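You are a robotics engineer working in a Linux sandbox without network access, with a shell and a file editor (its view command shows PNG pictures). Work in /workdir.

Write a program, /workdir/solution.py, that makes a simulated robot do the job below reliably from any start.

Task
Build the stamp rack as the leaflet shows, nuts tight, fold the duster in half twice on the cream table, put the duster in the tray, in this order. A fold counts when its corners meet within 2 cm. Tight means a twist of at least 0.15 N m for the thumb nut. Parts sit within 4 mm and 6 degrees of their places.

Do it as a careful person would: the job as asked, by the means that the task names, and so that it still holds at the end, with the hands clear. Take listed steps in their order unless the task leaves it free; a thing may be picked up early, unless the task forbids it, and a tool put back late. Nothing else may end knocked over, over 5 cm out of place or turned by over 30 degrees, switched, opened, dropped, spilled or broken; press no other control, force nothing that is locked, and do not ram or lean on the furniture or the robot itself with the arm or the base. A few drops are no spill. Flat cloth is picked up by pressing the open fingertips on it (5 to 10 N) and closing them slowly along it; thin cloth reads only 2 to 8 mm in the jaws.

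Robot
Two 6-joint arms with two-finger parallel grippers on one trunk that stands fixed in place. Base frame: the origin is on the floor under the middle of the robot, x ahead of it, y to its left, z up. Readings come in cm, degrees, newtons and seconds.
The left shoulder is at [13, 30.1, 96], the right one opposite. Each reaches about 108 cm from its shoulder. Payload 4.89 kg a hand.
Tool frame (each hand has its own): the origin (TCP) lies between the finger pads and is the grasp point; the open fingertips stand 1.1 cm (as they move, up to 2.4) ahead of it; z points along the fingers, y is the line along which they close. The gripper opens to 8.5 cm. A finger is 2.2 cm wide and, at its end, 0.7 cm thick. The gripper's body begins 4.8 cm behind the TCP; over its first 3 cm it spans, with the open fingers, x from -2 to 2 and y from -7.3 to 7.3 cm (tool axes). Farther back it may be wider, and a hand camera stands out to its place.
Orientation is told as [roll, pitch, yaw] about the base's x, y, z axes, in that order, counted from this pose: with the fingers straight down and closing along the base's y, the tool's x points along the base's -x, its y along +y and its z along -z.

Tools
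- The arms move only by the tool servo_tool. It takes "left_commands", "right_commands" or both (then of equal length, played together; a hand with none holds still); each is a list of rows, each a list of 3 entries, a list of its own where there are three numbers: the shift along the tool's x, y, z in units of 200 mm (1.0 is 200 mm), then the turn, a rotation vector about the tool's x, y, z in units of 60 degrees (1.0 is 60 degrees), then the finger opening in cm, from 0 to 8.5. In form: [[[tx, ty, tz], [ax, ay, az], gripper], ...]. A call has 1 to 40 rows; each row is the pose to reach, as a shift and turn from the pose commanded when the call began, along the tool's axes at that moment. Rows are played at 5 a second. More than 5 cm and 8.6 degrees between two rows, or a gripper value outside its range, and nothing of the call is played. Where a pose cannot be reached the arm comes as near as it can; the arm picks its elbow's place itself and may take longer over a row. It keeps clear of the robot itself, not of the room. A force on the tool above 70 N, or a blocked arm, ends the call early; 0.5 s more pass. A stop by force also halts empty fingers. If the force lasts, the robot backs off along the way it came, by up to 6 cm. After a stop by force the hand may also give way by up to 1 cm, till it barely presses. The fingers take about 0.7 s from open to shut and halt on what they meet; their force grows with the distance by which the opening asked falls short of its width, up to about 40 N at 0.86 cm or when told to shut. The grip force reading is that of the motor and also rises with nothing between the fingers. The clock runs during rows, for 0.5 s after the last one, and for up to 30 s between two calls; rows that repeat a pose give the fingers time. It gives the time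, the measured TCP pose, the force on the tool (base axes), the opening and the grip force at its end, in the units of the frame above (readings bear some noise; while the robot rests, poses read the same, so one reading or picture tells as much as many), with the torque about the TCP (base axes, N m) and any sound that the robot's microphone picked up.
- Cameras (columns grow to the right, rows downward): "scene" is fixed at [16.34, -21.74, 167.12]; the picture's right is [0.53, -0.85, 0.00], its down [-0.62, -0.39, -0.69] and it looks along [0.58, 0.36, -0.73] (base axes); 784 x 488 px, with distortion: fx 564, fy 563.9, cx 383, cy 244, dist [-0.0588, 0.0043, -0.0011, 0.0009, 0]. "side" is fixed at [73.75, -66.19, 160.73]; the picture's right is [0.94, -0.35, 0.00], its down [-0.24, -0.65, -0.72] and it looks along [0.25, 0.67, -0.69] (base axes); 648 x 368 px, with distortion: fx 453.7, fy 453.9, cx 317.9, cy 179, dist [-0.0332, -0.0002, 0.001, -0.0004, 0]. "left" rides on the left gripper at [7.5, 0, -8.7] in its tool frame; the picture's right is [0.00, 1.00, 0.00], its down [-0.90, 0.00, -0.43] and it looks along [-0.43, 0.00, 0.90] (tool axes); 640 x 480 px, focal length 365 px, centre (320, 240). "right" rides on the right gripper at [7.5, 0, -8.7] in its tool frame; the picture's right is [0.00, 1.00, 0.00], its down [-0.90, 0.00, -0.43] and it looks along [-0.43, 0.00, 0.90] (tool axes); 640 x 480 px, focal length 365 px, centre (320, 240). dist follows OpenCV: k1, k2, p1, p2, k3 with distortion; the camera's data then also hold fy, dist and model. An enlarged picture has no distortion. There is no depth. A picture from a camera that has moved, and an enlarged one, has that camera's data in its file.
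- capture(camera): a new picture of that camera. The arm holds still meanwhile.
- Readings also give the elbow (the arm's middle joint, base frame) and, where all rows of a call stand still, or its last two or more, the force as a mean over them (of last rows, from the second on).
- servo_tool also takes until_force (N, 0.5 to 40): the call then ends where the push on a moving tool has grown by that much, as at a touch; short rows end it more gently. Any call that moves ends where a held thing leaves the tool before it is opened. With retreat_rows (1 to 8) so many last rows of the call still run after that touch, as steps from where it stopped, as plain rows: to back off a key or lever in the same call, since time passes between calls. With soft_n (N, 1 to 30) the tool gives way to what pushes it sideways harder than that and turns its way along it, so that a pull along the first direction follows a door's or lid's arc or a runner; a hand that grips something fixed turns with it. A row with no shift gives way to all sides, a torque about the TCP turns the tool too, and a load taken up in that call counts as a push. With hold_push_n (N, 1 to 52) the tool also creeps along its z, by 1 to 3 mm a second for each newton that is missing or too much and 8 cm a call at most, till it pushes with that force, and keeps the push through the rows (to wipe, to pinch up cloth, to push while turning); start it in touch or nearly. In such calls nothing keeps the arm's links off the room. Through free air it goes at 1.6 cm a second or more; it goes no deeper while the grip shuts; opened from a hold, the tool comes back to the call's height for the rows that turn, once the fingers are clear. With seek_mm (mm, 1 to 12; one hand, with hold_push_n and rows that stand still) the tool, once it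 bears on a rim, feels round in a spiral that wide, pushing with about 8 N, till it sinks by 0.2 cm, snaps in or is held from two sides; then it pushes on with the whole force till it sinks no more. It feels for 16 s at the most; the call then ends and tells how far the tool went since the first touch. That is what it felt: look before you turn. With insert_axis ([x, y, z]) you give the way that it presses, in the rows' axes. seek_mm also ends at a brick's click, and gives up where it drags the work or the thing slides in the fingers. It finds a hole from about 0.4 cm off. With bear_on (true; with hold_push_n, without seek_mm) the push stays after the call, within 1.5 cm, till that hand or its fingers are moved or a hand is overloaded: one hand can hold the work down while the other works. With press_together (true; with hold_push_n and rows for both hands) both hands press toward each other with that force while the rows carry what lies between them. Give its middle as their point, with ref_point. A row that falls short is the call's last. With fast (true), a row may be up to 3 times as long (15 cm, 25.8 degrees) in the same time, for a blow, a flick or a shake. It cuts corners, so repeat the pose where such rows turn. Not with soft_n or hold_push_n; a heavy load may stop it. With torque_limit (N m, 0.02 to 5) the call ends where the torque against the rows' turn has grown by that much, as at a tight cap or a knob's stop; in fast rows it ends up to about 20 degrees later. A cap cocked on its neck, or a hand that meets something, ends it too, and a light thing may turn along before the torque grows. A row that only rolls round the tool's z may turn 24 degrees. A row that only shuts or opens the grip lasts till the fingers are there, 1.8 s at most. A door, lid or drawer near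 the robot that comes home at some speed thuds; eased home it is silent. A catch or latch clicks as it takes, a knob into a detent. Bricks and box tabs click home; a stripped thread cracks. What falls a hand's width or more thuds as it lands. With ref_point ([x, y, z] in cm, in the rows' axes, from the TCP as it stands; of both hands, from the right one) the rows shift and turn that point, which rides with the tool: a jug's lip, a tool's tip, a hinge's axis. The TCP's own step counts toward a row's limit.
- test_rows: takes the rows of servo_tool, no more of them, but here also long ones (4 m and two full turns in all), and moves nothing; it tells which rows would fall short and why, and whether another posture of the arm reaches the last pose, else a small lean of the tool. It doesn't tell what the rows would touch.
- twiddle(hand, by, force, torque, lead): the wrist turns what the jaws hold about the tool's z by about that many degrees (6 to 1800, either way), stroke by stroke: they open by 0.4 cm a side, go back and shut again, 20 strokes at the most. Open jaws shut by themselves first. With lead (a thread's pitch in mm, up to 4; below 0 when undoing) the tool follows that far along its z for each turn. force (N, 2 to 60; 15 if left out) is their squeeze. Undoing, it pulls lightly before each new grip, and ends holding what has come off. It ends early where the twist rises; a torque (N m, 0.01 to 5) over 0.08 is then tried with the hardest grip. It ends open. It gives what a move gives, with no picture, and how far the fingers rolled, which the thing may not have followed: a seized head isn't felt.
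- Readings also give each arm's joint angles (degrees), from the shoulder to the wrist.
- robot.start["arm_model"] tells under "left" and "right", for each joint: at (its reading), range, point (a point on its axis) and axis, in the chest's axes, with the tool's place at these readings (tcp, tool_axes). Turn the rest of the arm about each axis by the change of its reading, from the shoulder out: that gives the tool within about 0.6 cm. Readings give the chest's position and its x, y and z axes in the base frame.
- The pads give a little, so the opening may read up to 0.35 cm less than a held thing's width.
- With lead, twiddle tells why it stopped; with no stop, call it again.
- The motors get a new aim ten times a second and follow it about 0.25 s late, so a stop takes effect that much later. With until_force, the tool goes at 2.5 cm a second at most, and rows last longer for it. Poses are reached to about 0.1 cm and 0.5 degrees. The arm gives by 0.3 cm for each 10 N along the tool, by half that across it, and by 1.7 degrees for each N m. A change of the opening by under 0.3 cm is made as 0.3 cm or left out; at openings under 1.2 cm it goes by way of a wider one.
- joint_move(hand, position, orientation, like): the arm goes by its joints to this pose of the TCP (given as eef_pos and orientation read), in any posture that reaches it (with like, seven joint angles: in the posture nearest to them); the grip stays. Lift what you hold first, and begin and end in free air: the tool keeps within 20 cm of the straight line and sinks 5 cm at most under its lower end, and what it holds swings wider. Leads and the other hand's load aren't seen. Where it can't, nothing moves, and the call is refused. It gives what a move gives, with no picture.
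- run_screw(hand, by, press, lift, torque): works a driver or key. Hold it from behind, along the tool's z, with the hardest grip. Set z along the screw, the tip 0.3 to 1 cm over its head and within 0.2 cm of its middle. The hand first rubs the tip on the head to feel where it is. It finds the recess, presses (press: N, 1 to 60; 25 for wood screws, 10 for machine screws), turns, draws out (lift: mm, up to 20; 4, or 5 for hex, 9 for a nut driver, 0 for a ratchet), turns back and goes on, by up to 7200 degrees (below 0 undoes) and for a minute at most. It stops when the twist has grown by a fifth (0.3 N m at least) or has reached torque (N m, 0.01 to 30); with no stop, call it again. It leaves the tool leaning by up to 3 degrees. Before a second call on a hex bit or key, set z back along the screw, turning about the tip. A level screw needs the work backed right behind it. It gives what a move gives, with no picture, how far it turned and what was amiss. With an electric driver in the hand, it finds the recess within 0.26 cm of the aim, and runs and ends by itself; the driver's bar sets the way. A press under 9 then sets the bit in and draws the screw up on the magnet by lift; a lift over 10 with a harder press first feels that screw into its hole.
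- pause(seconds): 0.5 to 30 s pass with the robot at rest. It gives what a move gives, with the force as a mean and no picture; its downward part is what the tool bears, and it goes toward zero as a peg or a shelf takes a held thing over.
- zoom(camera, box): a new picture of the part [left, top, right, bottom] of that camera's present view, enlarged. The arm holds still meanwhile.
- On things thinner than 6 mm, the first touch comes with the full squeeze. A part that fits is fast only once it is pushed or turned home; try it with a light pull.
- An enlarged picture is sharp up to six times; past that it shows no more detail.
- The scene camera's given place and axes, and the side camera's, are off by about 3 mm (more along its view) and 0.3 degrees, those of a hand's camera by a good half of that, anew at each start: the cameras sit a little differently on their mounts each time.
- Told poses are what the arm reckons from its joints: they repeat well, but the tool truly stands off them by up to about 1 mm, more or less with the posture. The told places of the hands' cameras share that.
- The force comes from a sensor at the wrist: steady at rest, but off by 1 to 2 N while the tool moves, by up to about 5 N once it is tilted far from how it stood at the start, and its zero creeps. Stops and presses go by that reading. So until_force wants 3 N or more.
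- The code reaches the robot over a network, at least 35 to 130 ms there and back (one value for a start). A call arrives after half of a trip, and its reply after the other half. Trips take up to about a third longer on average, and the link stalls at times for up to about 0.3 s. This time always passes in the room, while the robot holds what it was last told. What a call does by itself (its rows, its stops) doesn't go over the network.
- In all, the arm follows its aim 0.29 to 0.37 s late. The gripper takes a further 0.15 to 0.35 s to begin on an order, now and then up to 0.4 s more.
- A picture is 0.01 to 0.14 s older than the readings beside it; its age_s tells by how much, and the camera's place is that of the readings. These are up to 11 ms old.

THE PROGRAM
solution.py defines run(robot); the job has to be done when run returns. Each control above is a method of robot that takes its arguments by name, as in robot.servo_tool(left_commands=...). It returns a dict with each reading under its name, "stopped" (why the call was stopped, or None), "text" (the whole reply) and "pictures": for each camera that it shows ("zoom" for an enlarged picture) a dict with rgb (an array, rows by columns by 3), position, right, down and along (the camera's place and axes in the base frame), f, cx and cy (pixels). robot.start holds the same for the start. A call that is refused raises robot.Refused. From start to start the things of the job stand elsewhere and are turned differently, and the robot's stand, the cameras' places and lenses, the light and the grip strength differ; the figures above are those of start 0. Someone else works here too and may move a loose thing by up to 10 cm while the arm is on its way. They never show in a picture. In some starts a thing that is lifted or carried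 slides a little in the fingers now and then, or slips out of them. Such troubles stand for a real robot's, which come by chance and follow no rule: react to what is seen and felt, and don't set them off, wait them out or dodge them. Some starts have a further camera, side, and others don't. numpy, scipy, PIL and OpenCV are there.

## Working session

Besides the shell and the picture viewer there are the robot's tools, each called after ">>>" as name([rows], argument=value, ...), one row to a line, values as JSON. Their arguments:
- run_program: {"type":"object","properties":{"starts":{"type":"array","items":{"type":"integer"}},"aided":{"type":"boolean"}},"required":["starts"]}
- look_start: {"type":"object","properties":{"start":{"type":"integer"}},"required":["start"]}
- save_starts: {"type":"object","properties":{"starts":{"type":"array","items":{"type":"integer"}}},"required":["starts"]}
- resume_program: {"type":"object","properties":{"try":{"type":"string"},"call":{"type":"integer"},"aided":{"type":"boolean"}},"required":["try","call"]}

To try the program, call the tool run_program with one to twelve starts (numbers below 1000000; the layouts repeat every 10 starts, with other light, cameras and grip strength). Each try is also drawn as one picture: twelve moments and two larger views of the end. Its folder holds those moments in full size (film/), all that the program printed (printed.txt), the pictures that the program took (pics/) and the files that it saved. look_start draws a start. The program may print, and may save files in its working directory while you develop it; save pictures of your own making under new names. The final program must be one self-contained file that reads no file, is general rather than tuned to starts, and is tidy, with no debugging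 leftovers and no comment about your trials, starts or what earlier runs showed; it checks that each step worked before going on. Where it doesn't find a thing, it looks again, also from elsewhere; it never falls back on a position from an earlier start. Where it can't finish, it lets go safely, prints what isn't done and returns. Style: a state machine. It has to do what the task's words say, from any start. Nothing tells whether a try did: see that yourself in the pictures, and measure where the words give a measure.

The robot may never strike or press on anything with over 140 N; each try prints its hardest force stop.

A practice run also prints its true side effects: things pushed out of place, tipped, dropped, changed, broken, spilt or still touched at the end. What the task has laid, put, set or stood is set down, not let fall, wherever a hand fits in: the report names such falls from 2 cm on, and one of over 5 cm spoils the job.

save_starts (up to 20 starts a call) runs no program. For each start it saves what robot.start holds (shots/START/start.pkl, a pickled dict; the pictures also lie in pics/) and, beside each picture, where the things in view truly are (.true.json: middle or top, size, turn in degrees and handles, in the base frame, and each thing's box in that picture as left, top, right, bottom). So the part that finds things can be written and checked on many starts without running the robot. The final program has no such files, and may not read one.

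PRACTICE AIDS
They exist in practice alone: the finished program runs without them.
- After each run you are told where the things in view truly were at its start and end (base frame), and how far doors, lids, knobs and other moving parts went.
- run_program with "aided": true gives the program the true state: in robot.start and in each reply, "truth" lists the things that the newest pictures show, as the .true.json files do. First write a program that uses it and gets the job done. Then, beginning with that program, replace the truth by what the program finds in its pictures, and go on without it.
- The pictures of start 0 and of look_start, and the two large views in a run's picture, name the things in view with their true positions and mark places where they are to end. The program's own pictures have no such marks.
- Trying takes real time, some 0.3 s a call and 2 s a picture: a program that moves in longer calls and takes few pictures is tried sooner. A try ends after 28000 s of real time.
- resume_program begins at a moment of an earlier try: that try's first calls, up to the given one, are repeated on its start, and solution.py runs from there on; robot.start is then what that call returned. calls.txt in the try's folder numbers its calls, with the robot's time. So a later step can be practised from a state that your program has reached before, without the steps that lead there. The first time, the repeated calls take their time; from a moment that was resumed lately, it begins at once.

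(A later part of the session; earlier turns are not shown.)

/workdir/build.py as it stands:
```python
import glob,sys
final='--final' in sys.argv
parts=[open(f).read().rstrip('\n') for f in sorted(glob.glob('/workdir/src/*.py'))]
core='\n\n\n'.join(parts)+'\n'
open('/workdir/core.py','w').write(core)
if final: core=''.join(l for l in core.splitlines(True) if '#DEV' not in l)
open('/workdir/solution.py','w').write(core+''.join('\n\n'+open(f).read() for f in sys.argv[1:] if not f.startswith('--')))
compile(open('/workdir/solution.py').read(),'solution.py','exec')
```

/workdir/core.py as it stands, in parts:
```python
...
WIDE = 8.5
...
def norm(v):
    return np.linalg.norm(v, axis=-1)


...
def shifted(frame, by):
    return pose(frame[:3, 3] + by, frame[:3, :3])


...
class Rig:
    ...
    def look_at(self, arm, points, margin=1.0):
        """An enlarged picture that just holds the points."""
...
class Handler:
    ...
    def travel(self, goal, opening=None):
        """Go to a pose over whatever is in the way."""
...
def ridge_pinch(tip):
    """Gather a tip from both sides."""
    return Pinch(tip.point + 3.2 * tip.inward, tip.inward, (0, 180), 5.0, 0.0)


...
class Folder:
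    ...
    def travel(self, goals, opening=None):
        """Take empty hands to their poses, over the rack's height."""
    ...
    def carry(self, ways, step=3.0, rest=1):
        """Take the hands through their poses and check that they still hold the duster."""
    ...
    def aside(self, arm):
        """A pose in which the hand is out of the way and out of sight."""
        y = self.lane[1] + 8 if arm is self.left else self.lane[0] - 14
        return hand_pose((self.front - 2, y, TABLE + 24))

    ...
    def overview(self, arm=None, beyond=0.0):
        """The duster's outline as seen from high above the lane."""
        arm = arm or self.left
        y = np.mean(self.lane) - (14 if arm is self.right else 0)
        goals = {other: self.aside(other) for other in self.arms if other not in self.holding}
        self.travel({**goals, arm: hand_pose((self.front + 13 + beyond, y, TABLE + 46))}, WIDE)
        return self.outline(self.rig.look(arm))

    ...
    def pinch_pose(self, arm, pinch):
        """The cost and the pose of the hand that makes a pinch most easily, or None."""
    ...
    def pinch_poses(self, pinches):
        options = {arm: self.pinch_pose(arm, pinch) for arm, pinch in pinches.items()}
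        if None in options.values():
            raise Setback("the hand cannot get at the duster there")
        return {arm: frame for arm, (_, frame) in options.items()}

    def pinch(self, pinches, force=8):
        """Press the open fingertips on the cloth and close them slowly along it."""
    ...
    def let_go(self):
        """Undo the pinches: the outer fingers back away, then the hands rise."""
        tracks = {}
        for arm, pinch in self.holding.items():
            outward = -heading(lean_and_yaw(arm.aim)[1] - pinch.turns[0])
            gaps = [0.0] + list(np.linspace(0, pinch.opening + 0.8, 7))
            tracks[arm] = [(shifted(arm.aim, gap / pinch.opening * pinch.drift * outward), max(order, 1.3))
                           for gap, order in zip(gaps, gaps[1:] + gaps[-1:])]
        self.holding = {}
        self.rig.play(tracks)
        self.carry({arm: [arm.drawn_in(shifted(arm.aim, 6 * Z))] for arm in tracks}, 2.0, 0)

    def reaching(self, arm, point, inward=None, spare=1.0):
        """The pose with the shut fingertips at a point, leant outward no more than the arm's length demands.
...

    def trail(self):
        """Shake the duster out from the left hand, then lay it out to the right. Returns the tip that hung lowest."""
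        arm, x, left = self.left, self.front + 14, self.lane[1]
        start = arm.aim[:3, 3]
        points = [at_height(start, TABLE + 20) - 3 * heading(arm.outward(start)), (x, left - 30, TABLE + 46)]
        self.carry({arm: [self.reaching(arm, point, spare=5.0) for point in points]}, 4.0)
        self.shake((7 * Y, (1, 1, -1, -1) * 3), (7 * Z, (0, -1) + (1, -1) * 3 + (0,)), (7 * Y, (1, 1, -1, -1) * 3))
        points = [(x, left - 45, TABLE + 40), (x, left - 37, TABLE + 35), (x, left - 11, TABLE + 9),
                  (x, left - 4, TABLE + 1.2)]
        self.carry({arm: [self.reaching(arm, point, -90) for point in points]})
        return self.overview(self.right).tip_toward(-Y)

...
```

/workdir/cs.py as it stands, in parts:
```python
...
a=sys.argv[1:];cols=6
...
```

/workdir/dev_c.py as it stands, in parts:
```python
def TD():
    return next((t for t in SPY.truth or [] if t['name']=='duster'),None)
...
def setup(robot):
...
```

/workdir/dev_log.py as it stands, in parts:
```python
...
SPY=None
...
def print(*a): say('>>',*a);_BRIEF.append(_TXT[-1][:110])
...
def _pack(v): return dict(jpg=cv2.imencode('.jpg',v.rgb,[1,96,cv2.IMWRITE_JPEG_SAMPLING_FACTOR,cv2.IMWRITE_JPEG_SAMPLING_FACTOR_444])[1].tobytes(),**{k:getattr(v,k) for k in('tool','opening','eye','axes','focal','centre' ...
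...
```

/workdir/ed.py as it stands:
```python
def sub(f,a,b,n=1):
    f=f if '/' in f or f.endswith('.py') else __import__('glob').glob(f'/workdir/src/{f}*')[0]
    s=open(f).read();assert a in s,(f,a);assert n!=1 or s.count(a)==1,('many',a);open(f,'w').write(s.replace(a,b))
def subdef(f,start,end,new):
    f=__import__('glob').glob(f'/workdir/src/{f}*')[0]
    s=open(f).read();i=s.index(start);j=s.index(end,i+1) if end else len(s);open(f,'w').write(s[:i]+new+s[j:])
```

```bash
cd /workdir; cat dev_c.py dev_e2.py dev_log.py cs.py dev_a.py
```

```text
def TD():
    return next((t for t in SPY.truth or [] if t['name']=='duster'),None)
def _draw(self,view,o):
    t=TD();SPY.log.append(dict(label='cloth',call=SPY.calls,views=[_pack(view)],outline=None if o is None else o.points[::2],tips=[] if o is None else [tuple(x) for x in o.tips],truth=t))
    say(f'#{len(SPY.log)-1}','-' if o is None else f'area {o.area:.0f} {o.length:.1f}x{o.width:.1f}',t and (t['own_corners'],t['lies_open']))
Folder.draw=_draw;Folder.note=lambda self,*a: say(*a)
def setup(robot):
    rig=Rig(robot);b=Builder(rig,rig.left)
    for arm in (rig.left,rig.right): rig.calibrate(arm)
    rig.move(rig.right,[hand_pose((52,-25,TABLE+28))])
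    b.travel(hand_pose((68,56,TABLE+30)),WIDE);v=rig.look(rig.left);b.bench.search(b.bench.board,[v]);m=b.bench.board.middle
    b.travel(hand_pose(at_height(m,TABLE+30)+(4,-13,0)),WIDE);v=rig.look(rig.left);b.bench.search(b.bench.base,[v])
    for t in list(SPY.truth):
        if t['name'] in('round stamp','thumb nut','stamp knob') and t['centre'][1]<m[1]-12.5:
            c=np.array(t['centre']);z=max(t['foot_top_z'][1]-1.3,74.3)+2.3;up=hand_pose(at_height(c,95),90 if c[1]>m[1]-16 else 0);dn=shifted(up,Z*(z-95));far=hand_pose((m[0]+2,m[1]+24,95))
            rig.glide(rig.left,[up,dn],grip=5.,rest=2);rig.set_grip(rig.left,0);rig.glide(rig.left,[up,far]);rig.set_grip(rig.left,5.)
    for i in (1,2,3,4,5,9,10,11):
        p=b.candidates(PLACES[i])[0];p.pose=b.target(PLACES[i]);p.fitted=True
    F=Folder(rig,b.bench);F.find_tray();say('STATE',b.bench.board.pose[:3,3].tolist(),b.bench.base.pose[:3,3].tolist(),b.bench.base.yaw)
    return F
def scene(F):
    p=F.rig.robot.capture(camera='scene')['pictures']['scene'];t=TD()
    SPY.log.append(dict(label='scene',jpg=cv2.imencode('.jpg',p['rgb'][...,::-1])[1].tobytes(),cam={k:v for k,v in p.items() if k!='rgb'},truth=t));say(f'#{len(SPY.log)-1} scene',t and t['own_corners'])
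def resumed(robot,board,base,yaw,tray,tyaw):
    rig=Rig(robot);b=Builder(rig,rig.left);B=b.bench
    B.board.pose=level((*board,TABLE),0);B.base.pose=level((*base,TABLE),yaw)
    for i in (1,2,3,4,5,9,10,11):
        p=b.candidates(PLACES[i])[0];p.pose=b.target(PLACES[i]);p.fitted=True
    F=Folder(rig,B);F.tray.pose=level((*tray,TABLE),tyaw);B.fixtures=[F.tray]
    for a in F.arms:
        if a.opening<1.5: a.grip=0.;F.holding.add(a)
    return F
_CAM={}
def snap(F,centre,size=50,cam='scene'):
    r=F.rig.robot
    if cam not in _CAM: _CAM[cam]=r.capture(camera=cam)['pictures'][cam]
    c=_CAM[cam];P=np.array([c['right'],c['down'],c['along']])@(np.array(centre)-c['position']);u=P[:2]/P[2]*c['f']+(c['cx'],c['cy']);h=size/2*c['f']/P[2]
    H,W=c['rgb'].shape[:2];u=np.clip(u,h,(W-h,H-h))
    p=r.zoom(camera=cam,box=[int(v) for v in (*(u-h),*(u+h))])['pictures']['zoom'];t=TD()
    SPY.log.append(dict(label='snap',jpg=cv2.imencode('.jpg',p['rgb'][...,::-1])[1].tobytes(),cam={k:v for k,v in p.items() if k!='rgb'},truth=t));say(f'#{len(SPY.log)-1} snap',t and (t['own_corners'],t['centre']))
V=4
def main(robot):
    F=resumed(robot,(74.29,59.7),(90.52,47.73),0,(81.85,-10.04),-65.7);L,R=F.arms;f=F.front
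    u=unit(np.array([.6,35.7,0]));v=cross(u,Z);c=np.array([70.8,26.4,74.2])
    if V==4: c=c+3*v
    op=8. if V==1 else 5.
    P={L:Pinch(c,v,(0,),op,0.)};F.travel({L:shifted(F.pinch_poses(P)[L],5*Z)},op);F.pinch(P,18 if V==3 else 8)
    if V==2:
        a=L.aim;F.carry({L:[shifted(a,1.5*Z)]});snap(F,c+3*Z,20)
        F.rig.play({L:[(shifted(a,z*Z),g) for z,g in((1.5,3.),(1.5,3.),(1,3.),(0,3.),(-1,3.),(-1.5,3.),(-1.5,3.),(-1.5,2.),(-1.5,1.),(-1.5,0.))]});say('again',L.opening)
        F.carry({L:[a]})
    snap(F,c+3*Z,20)
    F.carry({L:[F.reaching(L,c+20*Z,bearing(v)),F.reaching(L,c+20*Z-10*u,bearing(v))]},2,3);snap(F,c+10*Z-10*u,28)
    W=[F.reaching(L,c+(-10+s*22+3*math.sin(math.pi*s))*u+(1.3+(1-s)*15)*Z,bearing(v)) for s in np.linspace(0,1,7)]
    F.carry({L:W},2);F.let_go();F.overview()
import pickle, traceback, time as _time, builtins as _bi
np.set_printoptions(suppress=True, precision=2, linewidth=200)
NAMES={'base':'stamp rack base','pad':'small ink pad','post':'rack post','bar':'slotted bar','stamp':'round stamp','nut':'thumb nut','knob':'stamp knob'}
class Stop(BaseException): pass
_TXT=[];_BRIEF=[]
class Spy:
    def __init__(s, robot): s.r=robot; s.truth=robot.start.get('truth'); s.clock=robot.start.get('clock',0); s.calls=0; s.pics=0; s.log=[]; s.limit=1e9; s.wall=1e9; s.t0=_time.time()
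    def __getattr__(s, name):
        f=getattr(s.r,name)
        if name not in ('servo_tool','capture','zoom','pause','joint_move','twiddle'): return f
        def g(**k):
            if s.clock>s.limit or _time.time()-s.t0>s.wall: raise Stop()
            o=f(**k); s.calls+=1; s.clock=o.get('clock',s.clock)
            if name in('capture','zoom'): s.truth=o.get('truth'); s.pics+=1
            for l in o['text'].splitlines():
                if 'so far' in l: continue
                if 'heard' in l or 'hand out of' in l or 'left the' in l or '70 N' in l or 'block' in l: say('!!',l[:200])
            return o
        return g
SPY=None
def _fmt(a): return f'{a:.2f}' if isinstance(a,(float,np.floating)) else str(a)
def say(*a): _TXT.append(' '.join([f'[{SPY.calls} {SPY.clock:.0f}s]',*map(_fmt,a)]))
def print(*a): say('>>',*a);_BRIEF.append(_TXT[-1][:110])
def _note(self,label,part,*a): say(label,getattr(part,'name',part),*a)
def _err(p):
    T=[t for t in SPY.truth or [] if t['name']==NAMES.get(p.kind)]
    if not T or p.pose is None: return ''
    t=min(T,key=lambda t:norm(p.middle-t['centre']))
    return f"err {p.middle-t['centre']} tilt {p.tilt:.0f}/{t['tilt']}"+('' if p.kind in('nut','knob') else f" yaw {wrap(p.yaw-90-t['yaw']):.1f}")
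def _pack(v): return dict(jpg=cv2.imencode('.jpg',v.rgb,[1,96,cv2.IMWRITE_JPEG_SAMPLING_FACTOR,cv2.IMWRITE_JPEG_SAMPLING_FACTOR_444])[1].tobytes(),**{k:getattr(v,k) for k in('tool','opening','eye','axes','focal','centre','white')})
def _show(self,label,views,part=None,*a):
    B=self.bench
    SPY.log.append(dict(label=label,call=SPY.calls,views=[_pack(v) for v in views],poses=[None if p.pose is None else p.pose.copy() for p in B.parts],fitted=[p.fitted for p in B.parts],part=None if part is None else B.parts.index(part),truth=SPY.truth,heaps=B.heaps))
    n=len(SPY.log)-1
    if part is None: say(f'#{n}',label,' '.join(f"{p.name}:{'MISSING' if p.pose is None else f'{p.middle.round(1)}/{p.tilt:.0f}'}" for p in B.parts if not p.fitted))
    else: say(f'#{n}',label,part.name,part.middle,_err(part) or f'tilt {part.tilt:.0f}',*a)
Handler.note=_note;Handler.show=_show
_run=run
def main(robot): _run(robot)
def run(robot):
    global SPY
    SPY=Spy(robot)
    try: main(SPY)
    except Stop: print('LIMIT')
    except Exception: _TXT.append(traceback.format_exc());_BRIEF.append(_TXT[-1][-400:])
    pickle.dump(SPY.log,open('log.pkl','wb'))
    print('END real',round(_time.time()-SPY.t0),'pics',SPY.pics)
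    open('log.txt','w').write('\n'.join(_TXT)+'\n')
    _bi.print('\n'.join(_BRIEF[-12:]))
# python3 cs.py [-cols] 013_50:1,2 013_51:all  -> top-down sheet of logged cloth entries
import sys;sys.path.insert(0,'/workdir')
from dev import *
a=sys.argv[1:];cols=6
if a[0].startswith('-'): cols=int(a[0][1:]);a=a[1:]
S=min(1560//cols,520);ims=[]
def tile(e,name,raw=False):
    t=e['truth']
    if e['label']=='snap':
        im=cv2.imdecode(np.frombuffer(e['jpg'],np.uint8),1);c=e['cam'];m=min(im.shape[:2]);off=(im.shape[1]-m)//2;k=S/m;im=cv2.resize(im[:m,off:off+m],(S,S),interpolation=cv2.INTER_AREA)
        for j,q in enumerate(t['own_corners'] if t else []):
            P=np.array([c['right'],c['down'],c['along']])@(np.array(q)-c['position']);cv2.circle(im,tuple(((P[:2]/P[2]*c['f']+(c['cx']-off,c['cy']))*k).astype(int).tolist()),2,[(0,255,0),(0,255,255),(255,255,255),(0,0,0)][j],-1)
    elif e['label']=='scene':
        im=cv2.imdecode(np.frombuffer(e['jpg'],np.uint8),1);c=e['cam']
        P=np.array([c['right'],c['down'],c['along']])@((np.array(t['centre']) if t else np.array([75,20,80]))-c['position']);u=P[:2]/P[2]*c['f']+(c['cx'],c['cy']);k=S/(52*c['f']/P[2])
        im=cv2.warpAffine(im,np.array([[k,0,S/2-k*u[0]],[0,k,S/2-k*u[1]]]),(S,S),flags=cv2.INTER_CUBIC)
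    else:
        v=unpack(e['views'][0]);o=e['outline']
        if o is None or raw or v.eye[2]<100:
            k=S/640;im=cv2.copyMakeBorder(cv2.resize(v.rgb[::-1,::-1,::-1],None,fx=k,fy=k,interpolation=cv2.INTER_AREA),0,S,0,0,0)[:S,:S].copy();px=lambda q:tuple((((639,479)-v.project(q))*k).astype(int).tolist())
        else:
            c=(o.min(0)+o.max(0))/2;w=max(np.ptp(o,axis=0).max()+5,24);k=S/w
            g=np.stack(np.meshgrid(*[w/2-np.arange(S)/k]*2,indexing='ij'),-1);P=np.concatenate([g+c[:2],np.full((S,S,1),c[2])],-1)
            im=np.ascontiguousarray(pick_pixels(v.rgb,v.project(P))[...,::-1])
            def px(q): q=v.onto(v.project(q),c[2]);return int((w/2-q[1]+c[1])*k),int((w/2-q[0]+c[0])*k)
        for p,i,an,sh in e['tips']:
            if an<125: cv2.line(im,px(p),px(p-1.5*i),(255,0,0),1)
        if o is not None:
            for q in o[::4]: cv2.circle(im,px(q),0,(255,255,0),-1)
        for j,q in enumerate(t['own_corners'] if t else []): cv2.circle(im,px(q),2,[(0,255,0),(0,255,255),(255,255,255),(0,0,0)][j],-1)
    cv2.putText(im,name,(2,11),0,.4,(0,0,255));return im
for x in a:
    r,ns=x.split(':');L=load(r.replace('_','_start'))
    if ns=='all': ns=[i for i,e in enumerate(L) if e['label'] in('scene','snap') or e['label']=='cloth' and e['outline'] is not None and e['views'][0]['eye'][2]>100]
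    elif ns=='every': ns=range(len(L))
    elif ns=='top': ns=[i for i,e in enumerate(L) if e['label']=='cloth' and e['outline'] is not None and e['views'][0]['eye'][2]>100]
    else: ns=list(map(int,ns.split(',')))
    ims+=[tile(L[n],f"{r.split('_')[1]}#{n}") for n in ns]
cv2.imwrite('/workdir/tmp/a.png',vs([hs(ims[i:i+cols]) for i in range(0,len(ims),cols)]))
def main(robot):
    SPY.limit=1100;SPY.wall=1300;Job.PATIENCE=3
    Job(robot).run()
```

```bash
cd /workdir; export PYTHONPATH=$PYTHONPATH:/workdir; rm -f tmp/a.png; python3 cs.py -4 024_50:every 025_50:every; ls runs | tail -20
```

```text
013_start50
013_start51
013_start52
013_start53
013_start54
013_start55
013_start56
013_start57
014_start50
015_start50
016_start50
017_start50
018_start50
019_start50
020_start50
021_start50
022_start50
023_start50
024_start50
025_start50
```

View /workdir/tmp/a.png

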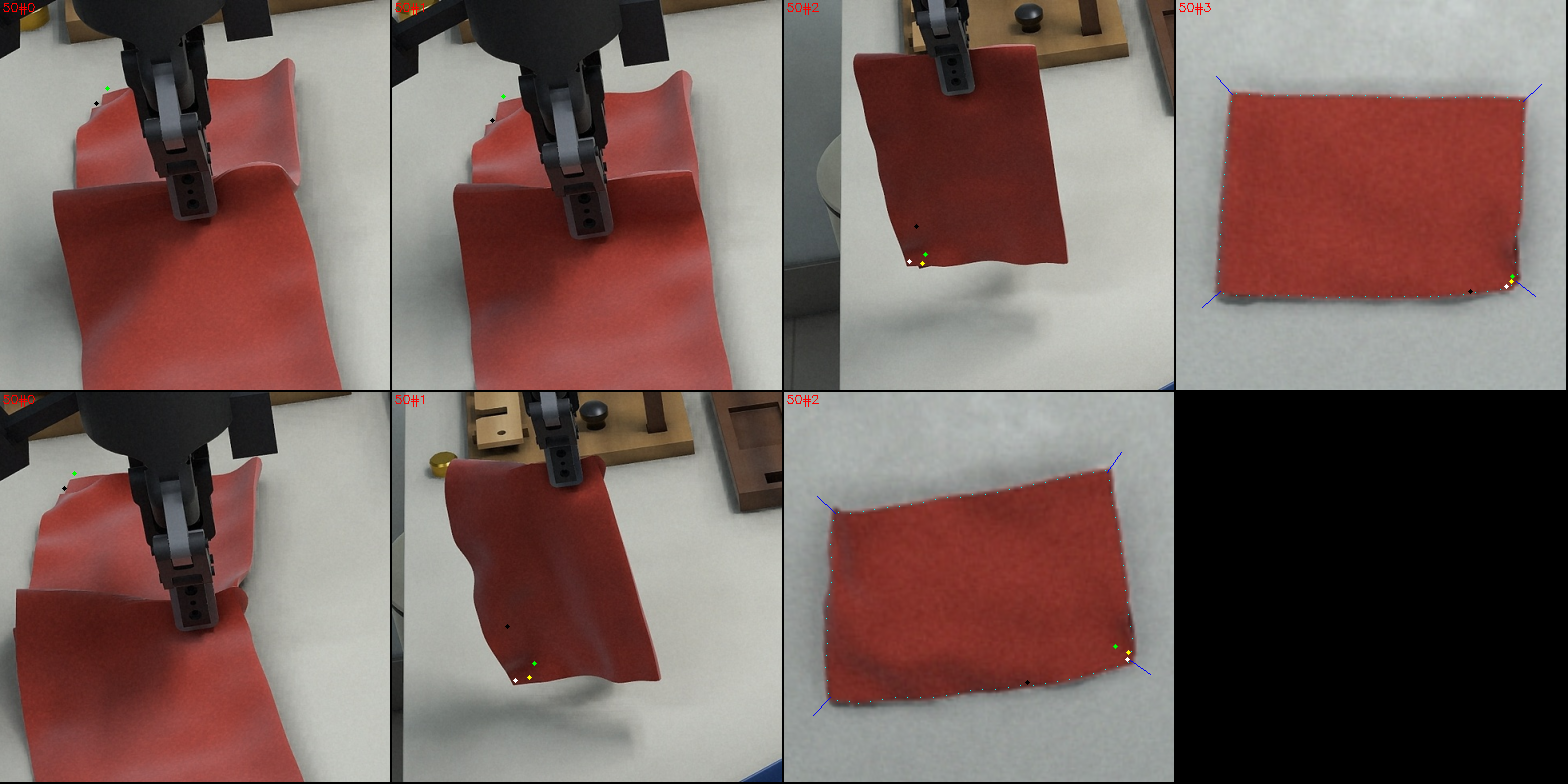

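```bash
cd /workdir; export PYTHONPATH=$PYTHONPATH:/workdir; rm -f tmp/a.png; python3 cs.py -6 017_50:all 018_50:all 019_50:all 022_50:all; cat dev_e1.py | head -40
```

```text
def main(robot):
    SPY.limit=420;SPY.wall=1100
    F=setup(robot);L,R=F.arms
    across=lambda arm,tip: Pinch(tip.point+3.2*tip.inward,cross(Z,tip.inward),5.0,0.0)
    diag=lambda arm,tip: Pinch(tip.point+3.0*tip.inward,tip.inward,5.0,2.5)
    def pair(x,z,span,yaws,y=None):
        y=np.mean(F.lane) if y is None else y
        return [F.reaching(a,(x,y+s*span/2,TABLE+z),w) for a,s,w in zip(F.arms,(1,-1),yaws)]
    def go(stages,**k): F.carry({a:[s[i] for s in stages] for i,a in enumerate(F.arms)},**k)
    for attempt in range(3):
      try:
        o=F.overview(beyond=6)
        opts=[(c[0]+t.angle/3-t.sharpness/3,t) for t in o.tips for c in [F.pinch_pose(L,across(L,t))] if c]
        tip=min(opts,key=lambda e:e[0])[1]
        for k in range(3):
            F.take_tips({L:tip},across);tip=F.trail();length=norm((tip.point-L.position)[:2]);print('trail',round(length,1),round(tip.angle))
            if length>33.5: break
            F.let_go(L);F.travel({R:F.aside(R)})
        F.take_tips({R:tip},across)
        span=norm(L.position-R.position);f=F.front;yw=(-60,60)
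        go([pair(f+12,24,span-2,yw),pair(f+25,24,span-.5,yw)],rest=4);scene(F)
        go([pair(f+25,20,span-.5,yw),pair(f+9,4,span-.5,yw),pair(f+4,.8,span-.5,yw)],step=2)
        F.let_go(L,R)
        o=F.overview();a=o.tip_toward(Y-.3*X)
        d=min((t for t in o.tips),key=lambda t:abs(norm(t.point-a.point)-LONG)+abs(t.angle-90)/10)
        print('diag',round(span,1),round(o.area),'edge',round(norm(d.point-a.point),1),round(d.angle))
        F.take_tips({L:a,R:d},across)
        span=norm(L.position-R.position);yw=(-45,45)
        go([pair(f+12,14,span-2,yw),pair(f+14,30,span-1,yw),pair(f+25,26,span,yw)],rest=4);scene(F)
        go([pair(f+25,21,span,yw),pair(f+8,4,span,yw),pair(f+4,.8,span,yw)],step=2)
        F.let_go(L,R)
        o=F.overview();print('laid',round(span,1),round(o.area),round(o.length,1),round(o.width,1),TD()['lies_open'])
        F.take_tips({L:o.tip_toward(Y-X),R:o.tip_toward(-Y-X)},diag)
        span=norm(L.position-R.position);yw=[lean_and_yaw(a.aim)[1] for a in F.arms]
        go([pair(f+14,26,span,yw),pair(f+25,26,span,yw)],rest=4);scene(F)
        go([pair(f+25,20,span,yw),pair(f+9,4,span,yw),pair(f+5,.8,span,yw)],step=2)
        F.let_go(L,R)
        o=F.overview();print('laid2',round(span,1),round(o.area),round(o.length,1),round(o.width,1),TD()['lies_open'])
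        return
      except Setback as e:
```

View /workdir/tmp/a.png

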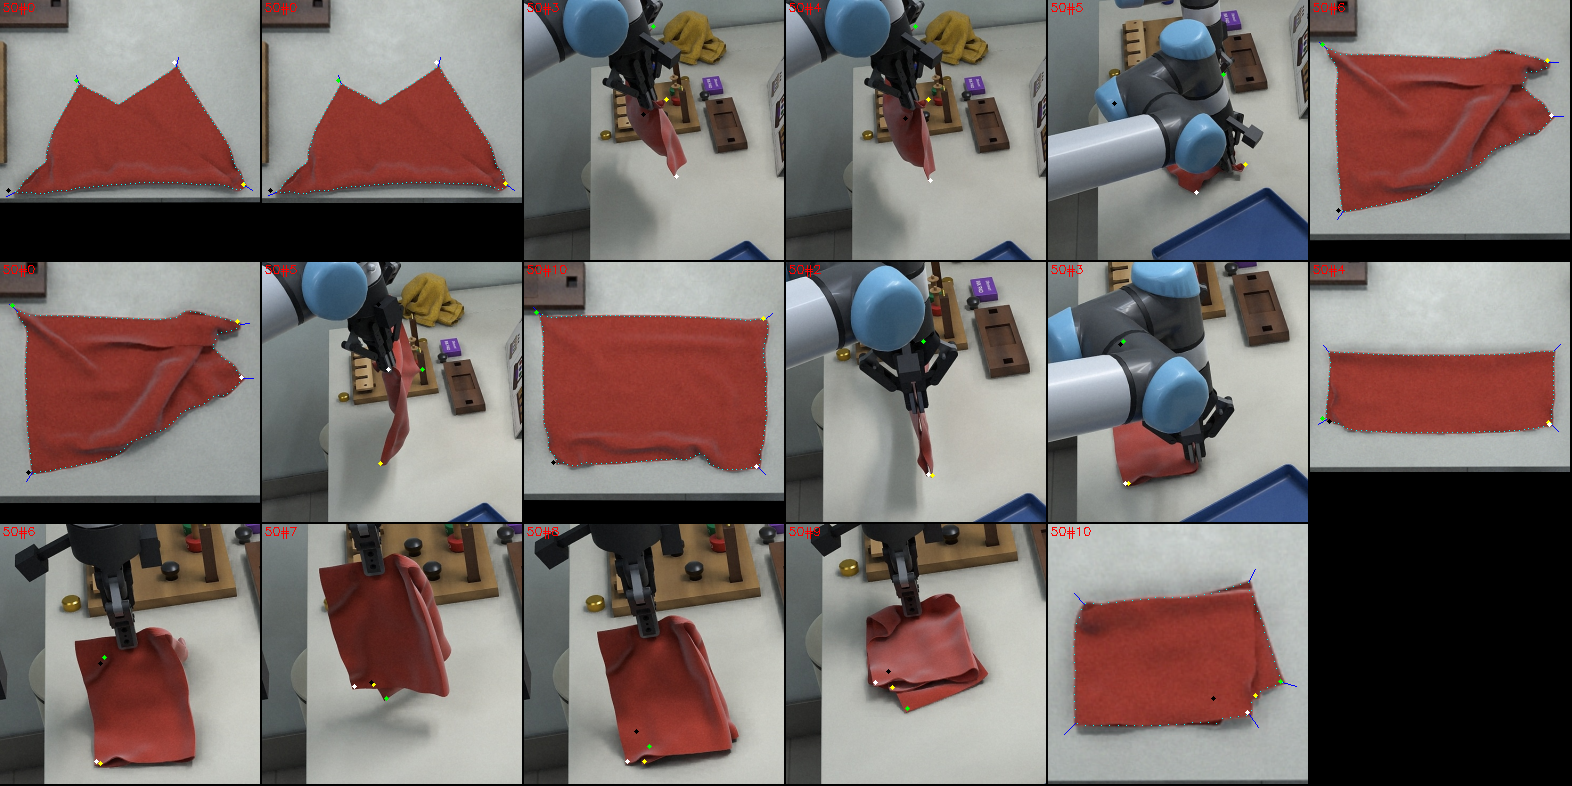

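```bash
cd /workdir; export PYTHONPATH=$PYTHONPATH:/workdir; rm -f tmp/a.png; python3 cs.py -8 013_50:top 013_51:top 013_52:top 013_53:top 013_54:top 013_55:top 013_56:top 013_57:top 014_50:top 015_50:top 016_50:top; python3 -c "
import cv2;print(cv2.imread('tmp/a.png').shape)"
```

```text
(1773, 1576, 3)
```

View /workdir/tmp/a.png

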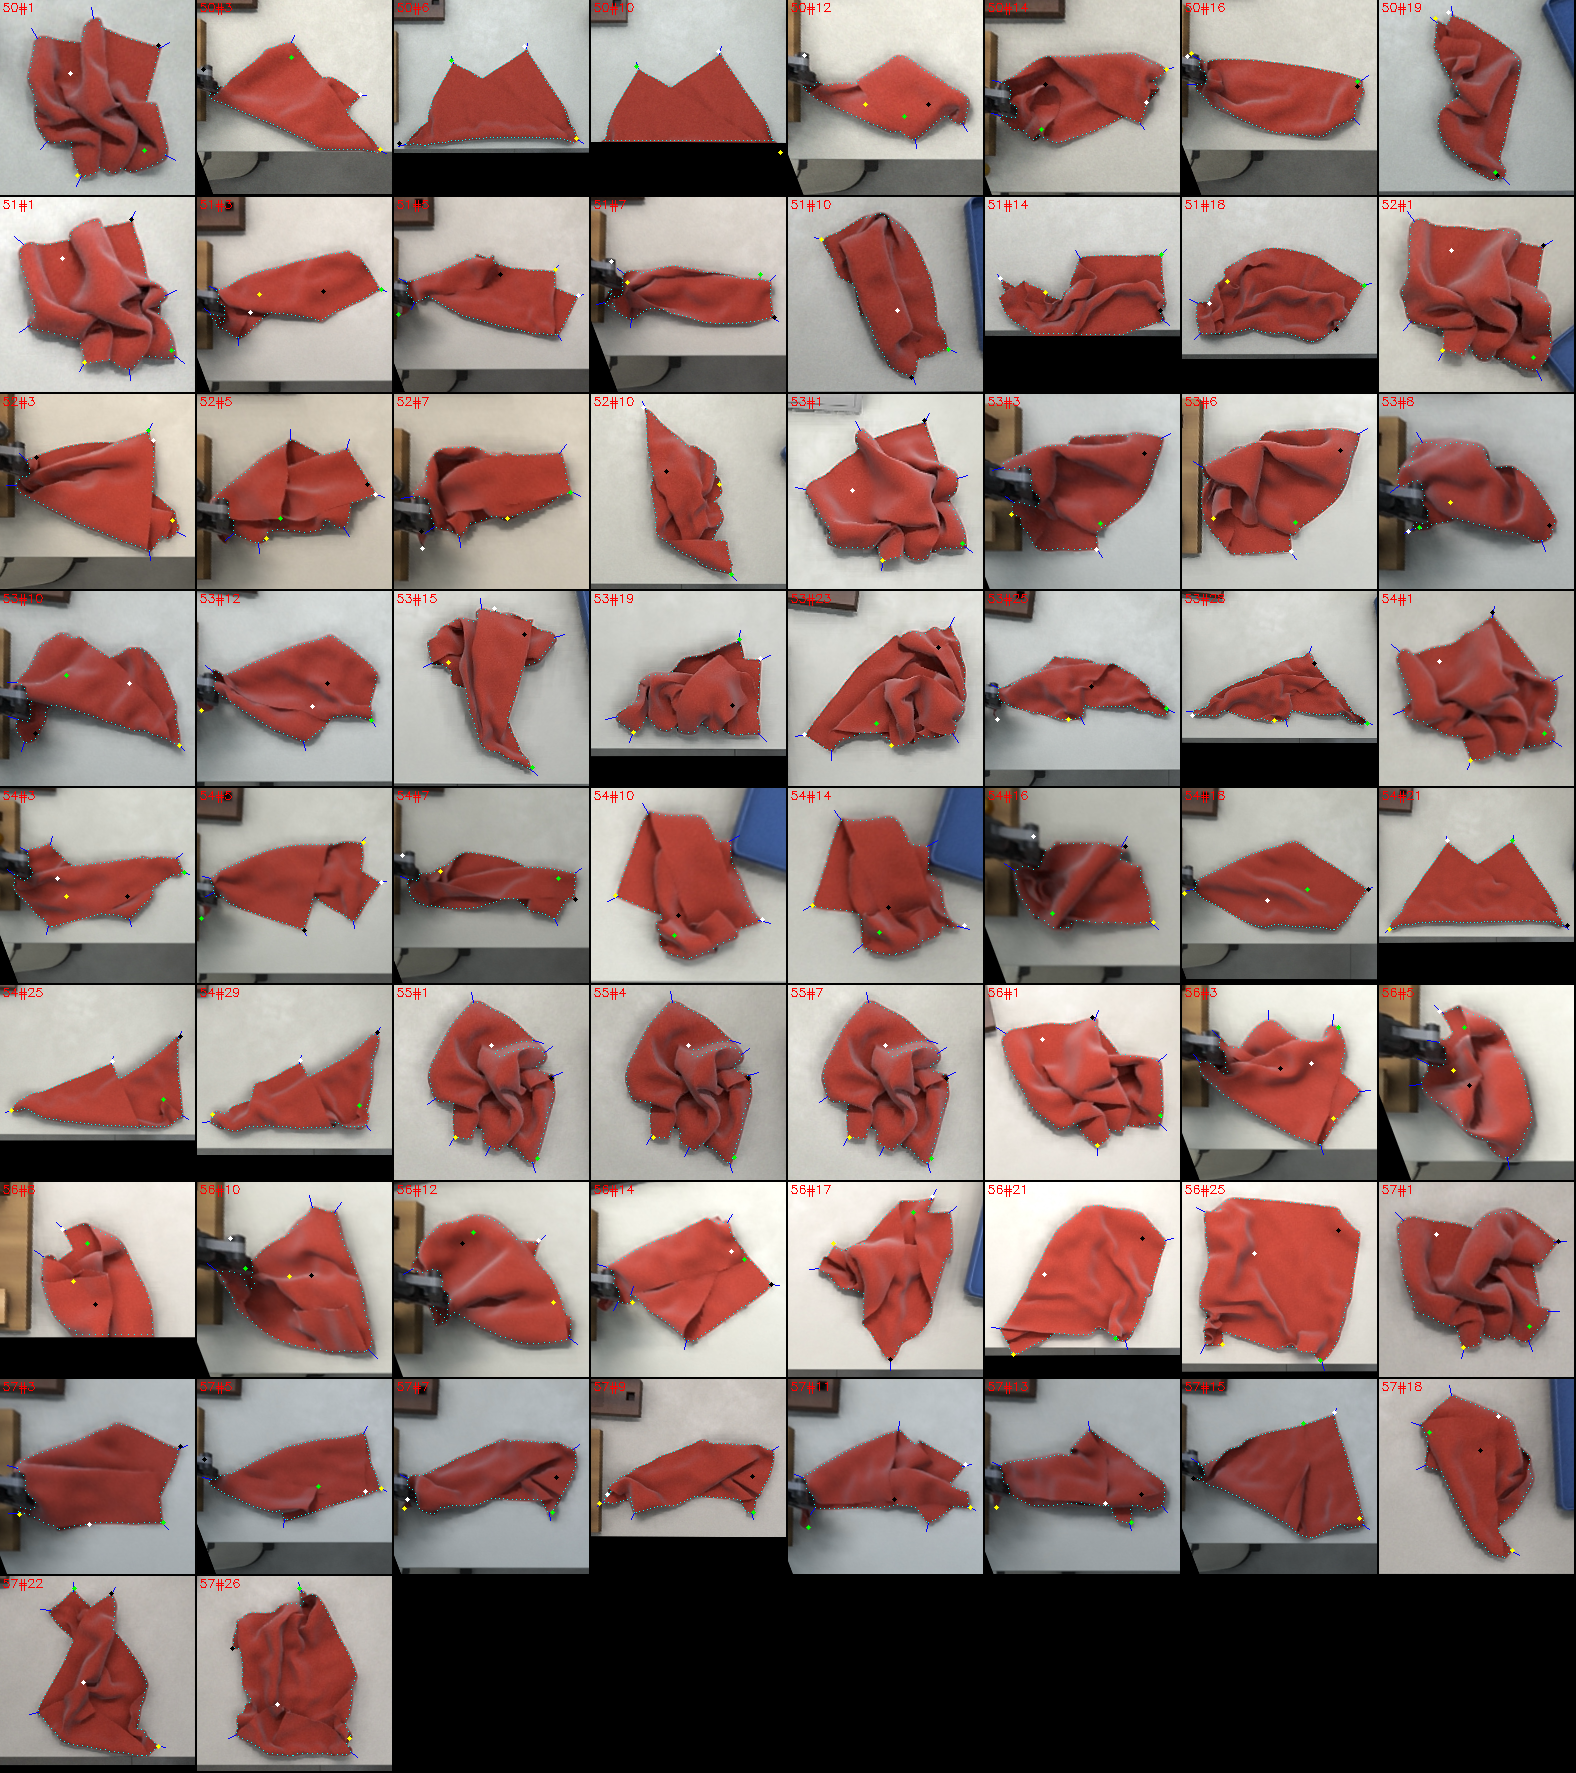

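```bash
cd /workdir; export PYTHONPATH=$PYTHONPATH:/workdir; python3 - <<'E'
from ed import *
sub('80','def trail(self):','def trail(self, inward=-90):')
sub('80','[self.reaching(arm, point, -90) for point in points]','[self.reaching(arm, point, inward) for point in points]')
sub('80','''        self.carry({arm: [self.reaching(arm, point, spare=5.0) for point in points]}, 4.0)''','''        self.carry({arm: [self.reaching(arm, points[0], spare=5.0), self.reaching(arm, points[1], inward, 5.0)]}, 4.0)''')
sub('80','np.linspace(0, pinch.opening + 0.8, 7)','np.linspace(0, min(pinch.opening + 0.8, WIDE), 7)')
E
cat > dev_e3.py <<'E'
def tipdist(t):
    return min(norm((t.point-np.array(c))[:2])+.5*(c[2]-74) for c in TD()['own_corners'])
def zoomtips(F,arm,o):
    for t in o.tips:
        if t.angle<135:
            v=F.rig.look_at(arm,[t.point+2*t.inward],5.5);SPY.log.append(dict(label='tipzoom',views=[_pack(v)],tip=tuple(t),truth=TD()))
def main(robot):
    SPY.limit=330;SPY.wall=1000
    F=setup(robot);L,R=F.arms
    o=F.overview(beyond=8);zoomtips(F,L,o)
    tip=min((t for t in o.tips if F.pinch_pose(L,ridge_pinch(t))),key=lambda t:max(tipdist(t),.8)-t.point[0]/100)
    print('tip',tip.point,round(tipdist(tip),1))
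    P={L:ridge_pinch(tip)};F.travel({L:shifted(F.pinch_poses(P)[L],7*Z)},5.);F.pinch(P)
    for inward in (-90,0,90,180):
        tip=F.trail(inward);t=TD();print(inward,L.opening,np.sort(norm((np.array(t['own_corners'])-L.position)[:,:2])).round(0),t['lies_open'])
        F.travel({R:F.aside(R)})
E
python3 build.py dev_log.py dev_c.py dev_e3.py
```

```text
(no output)
```

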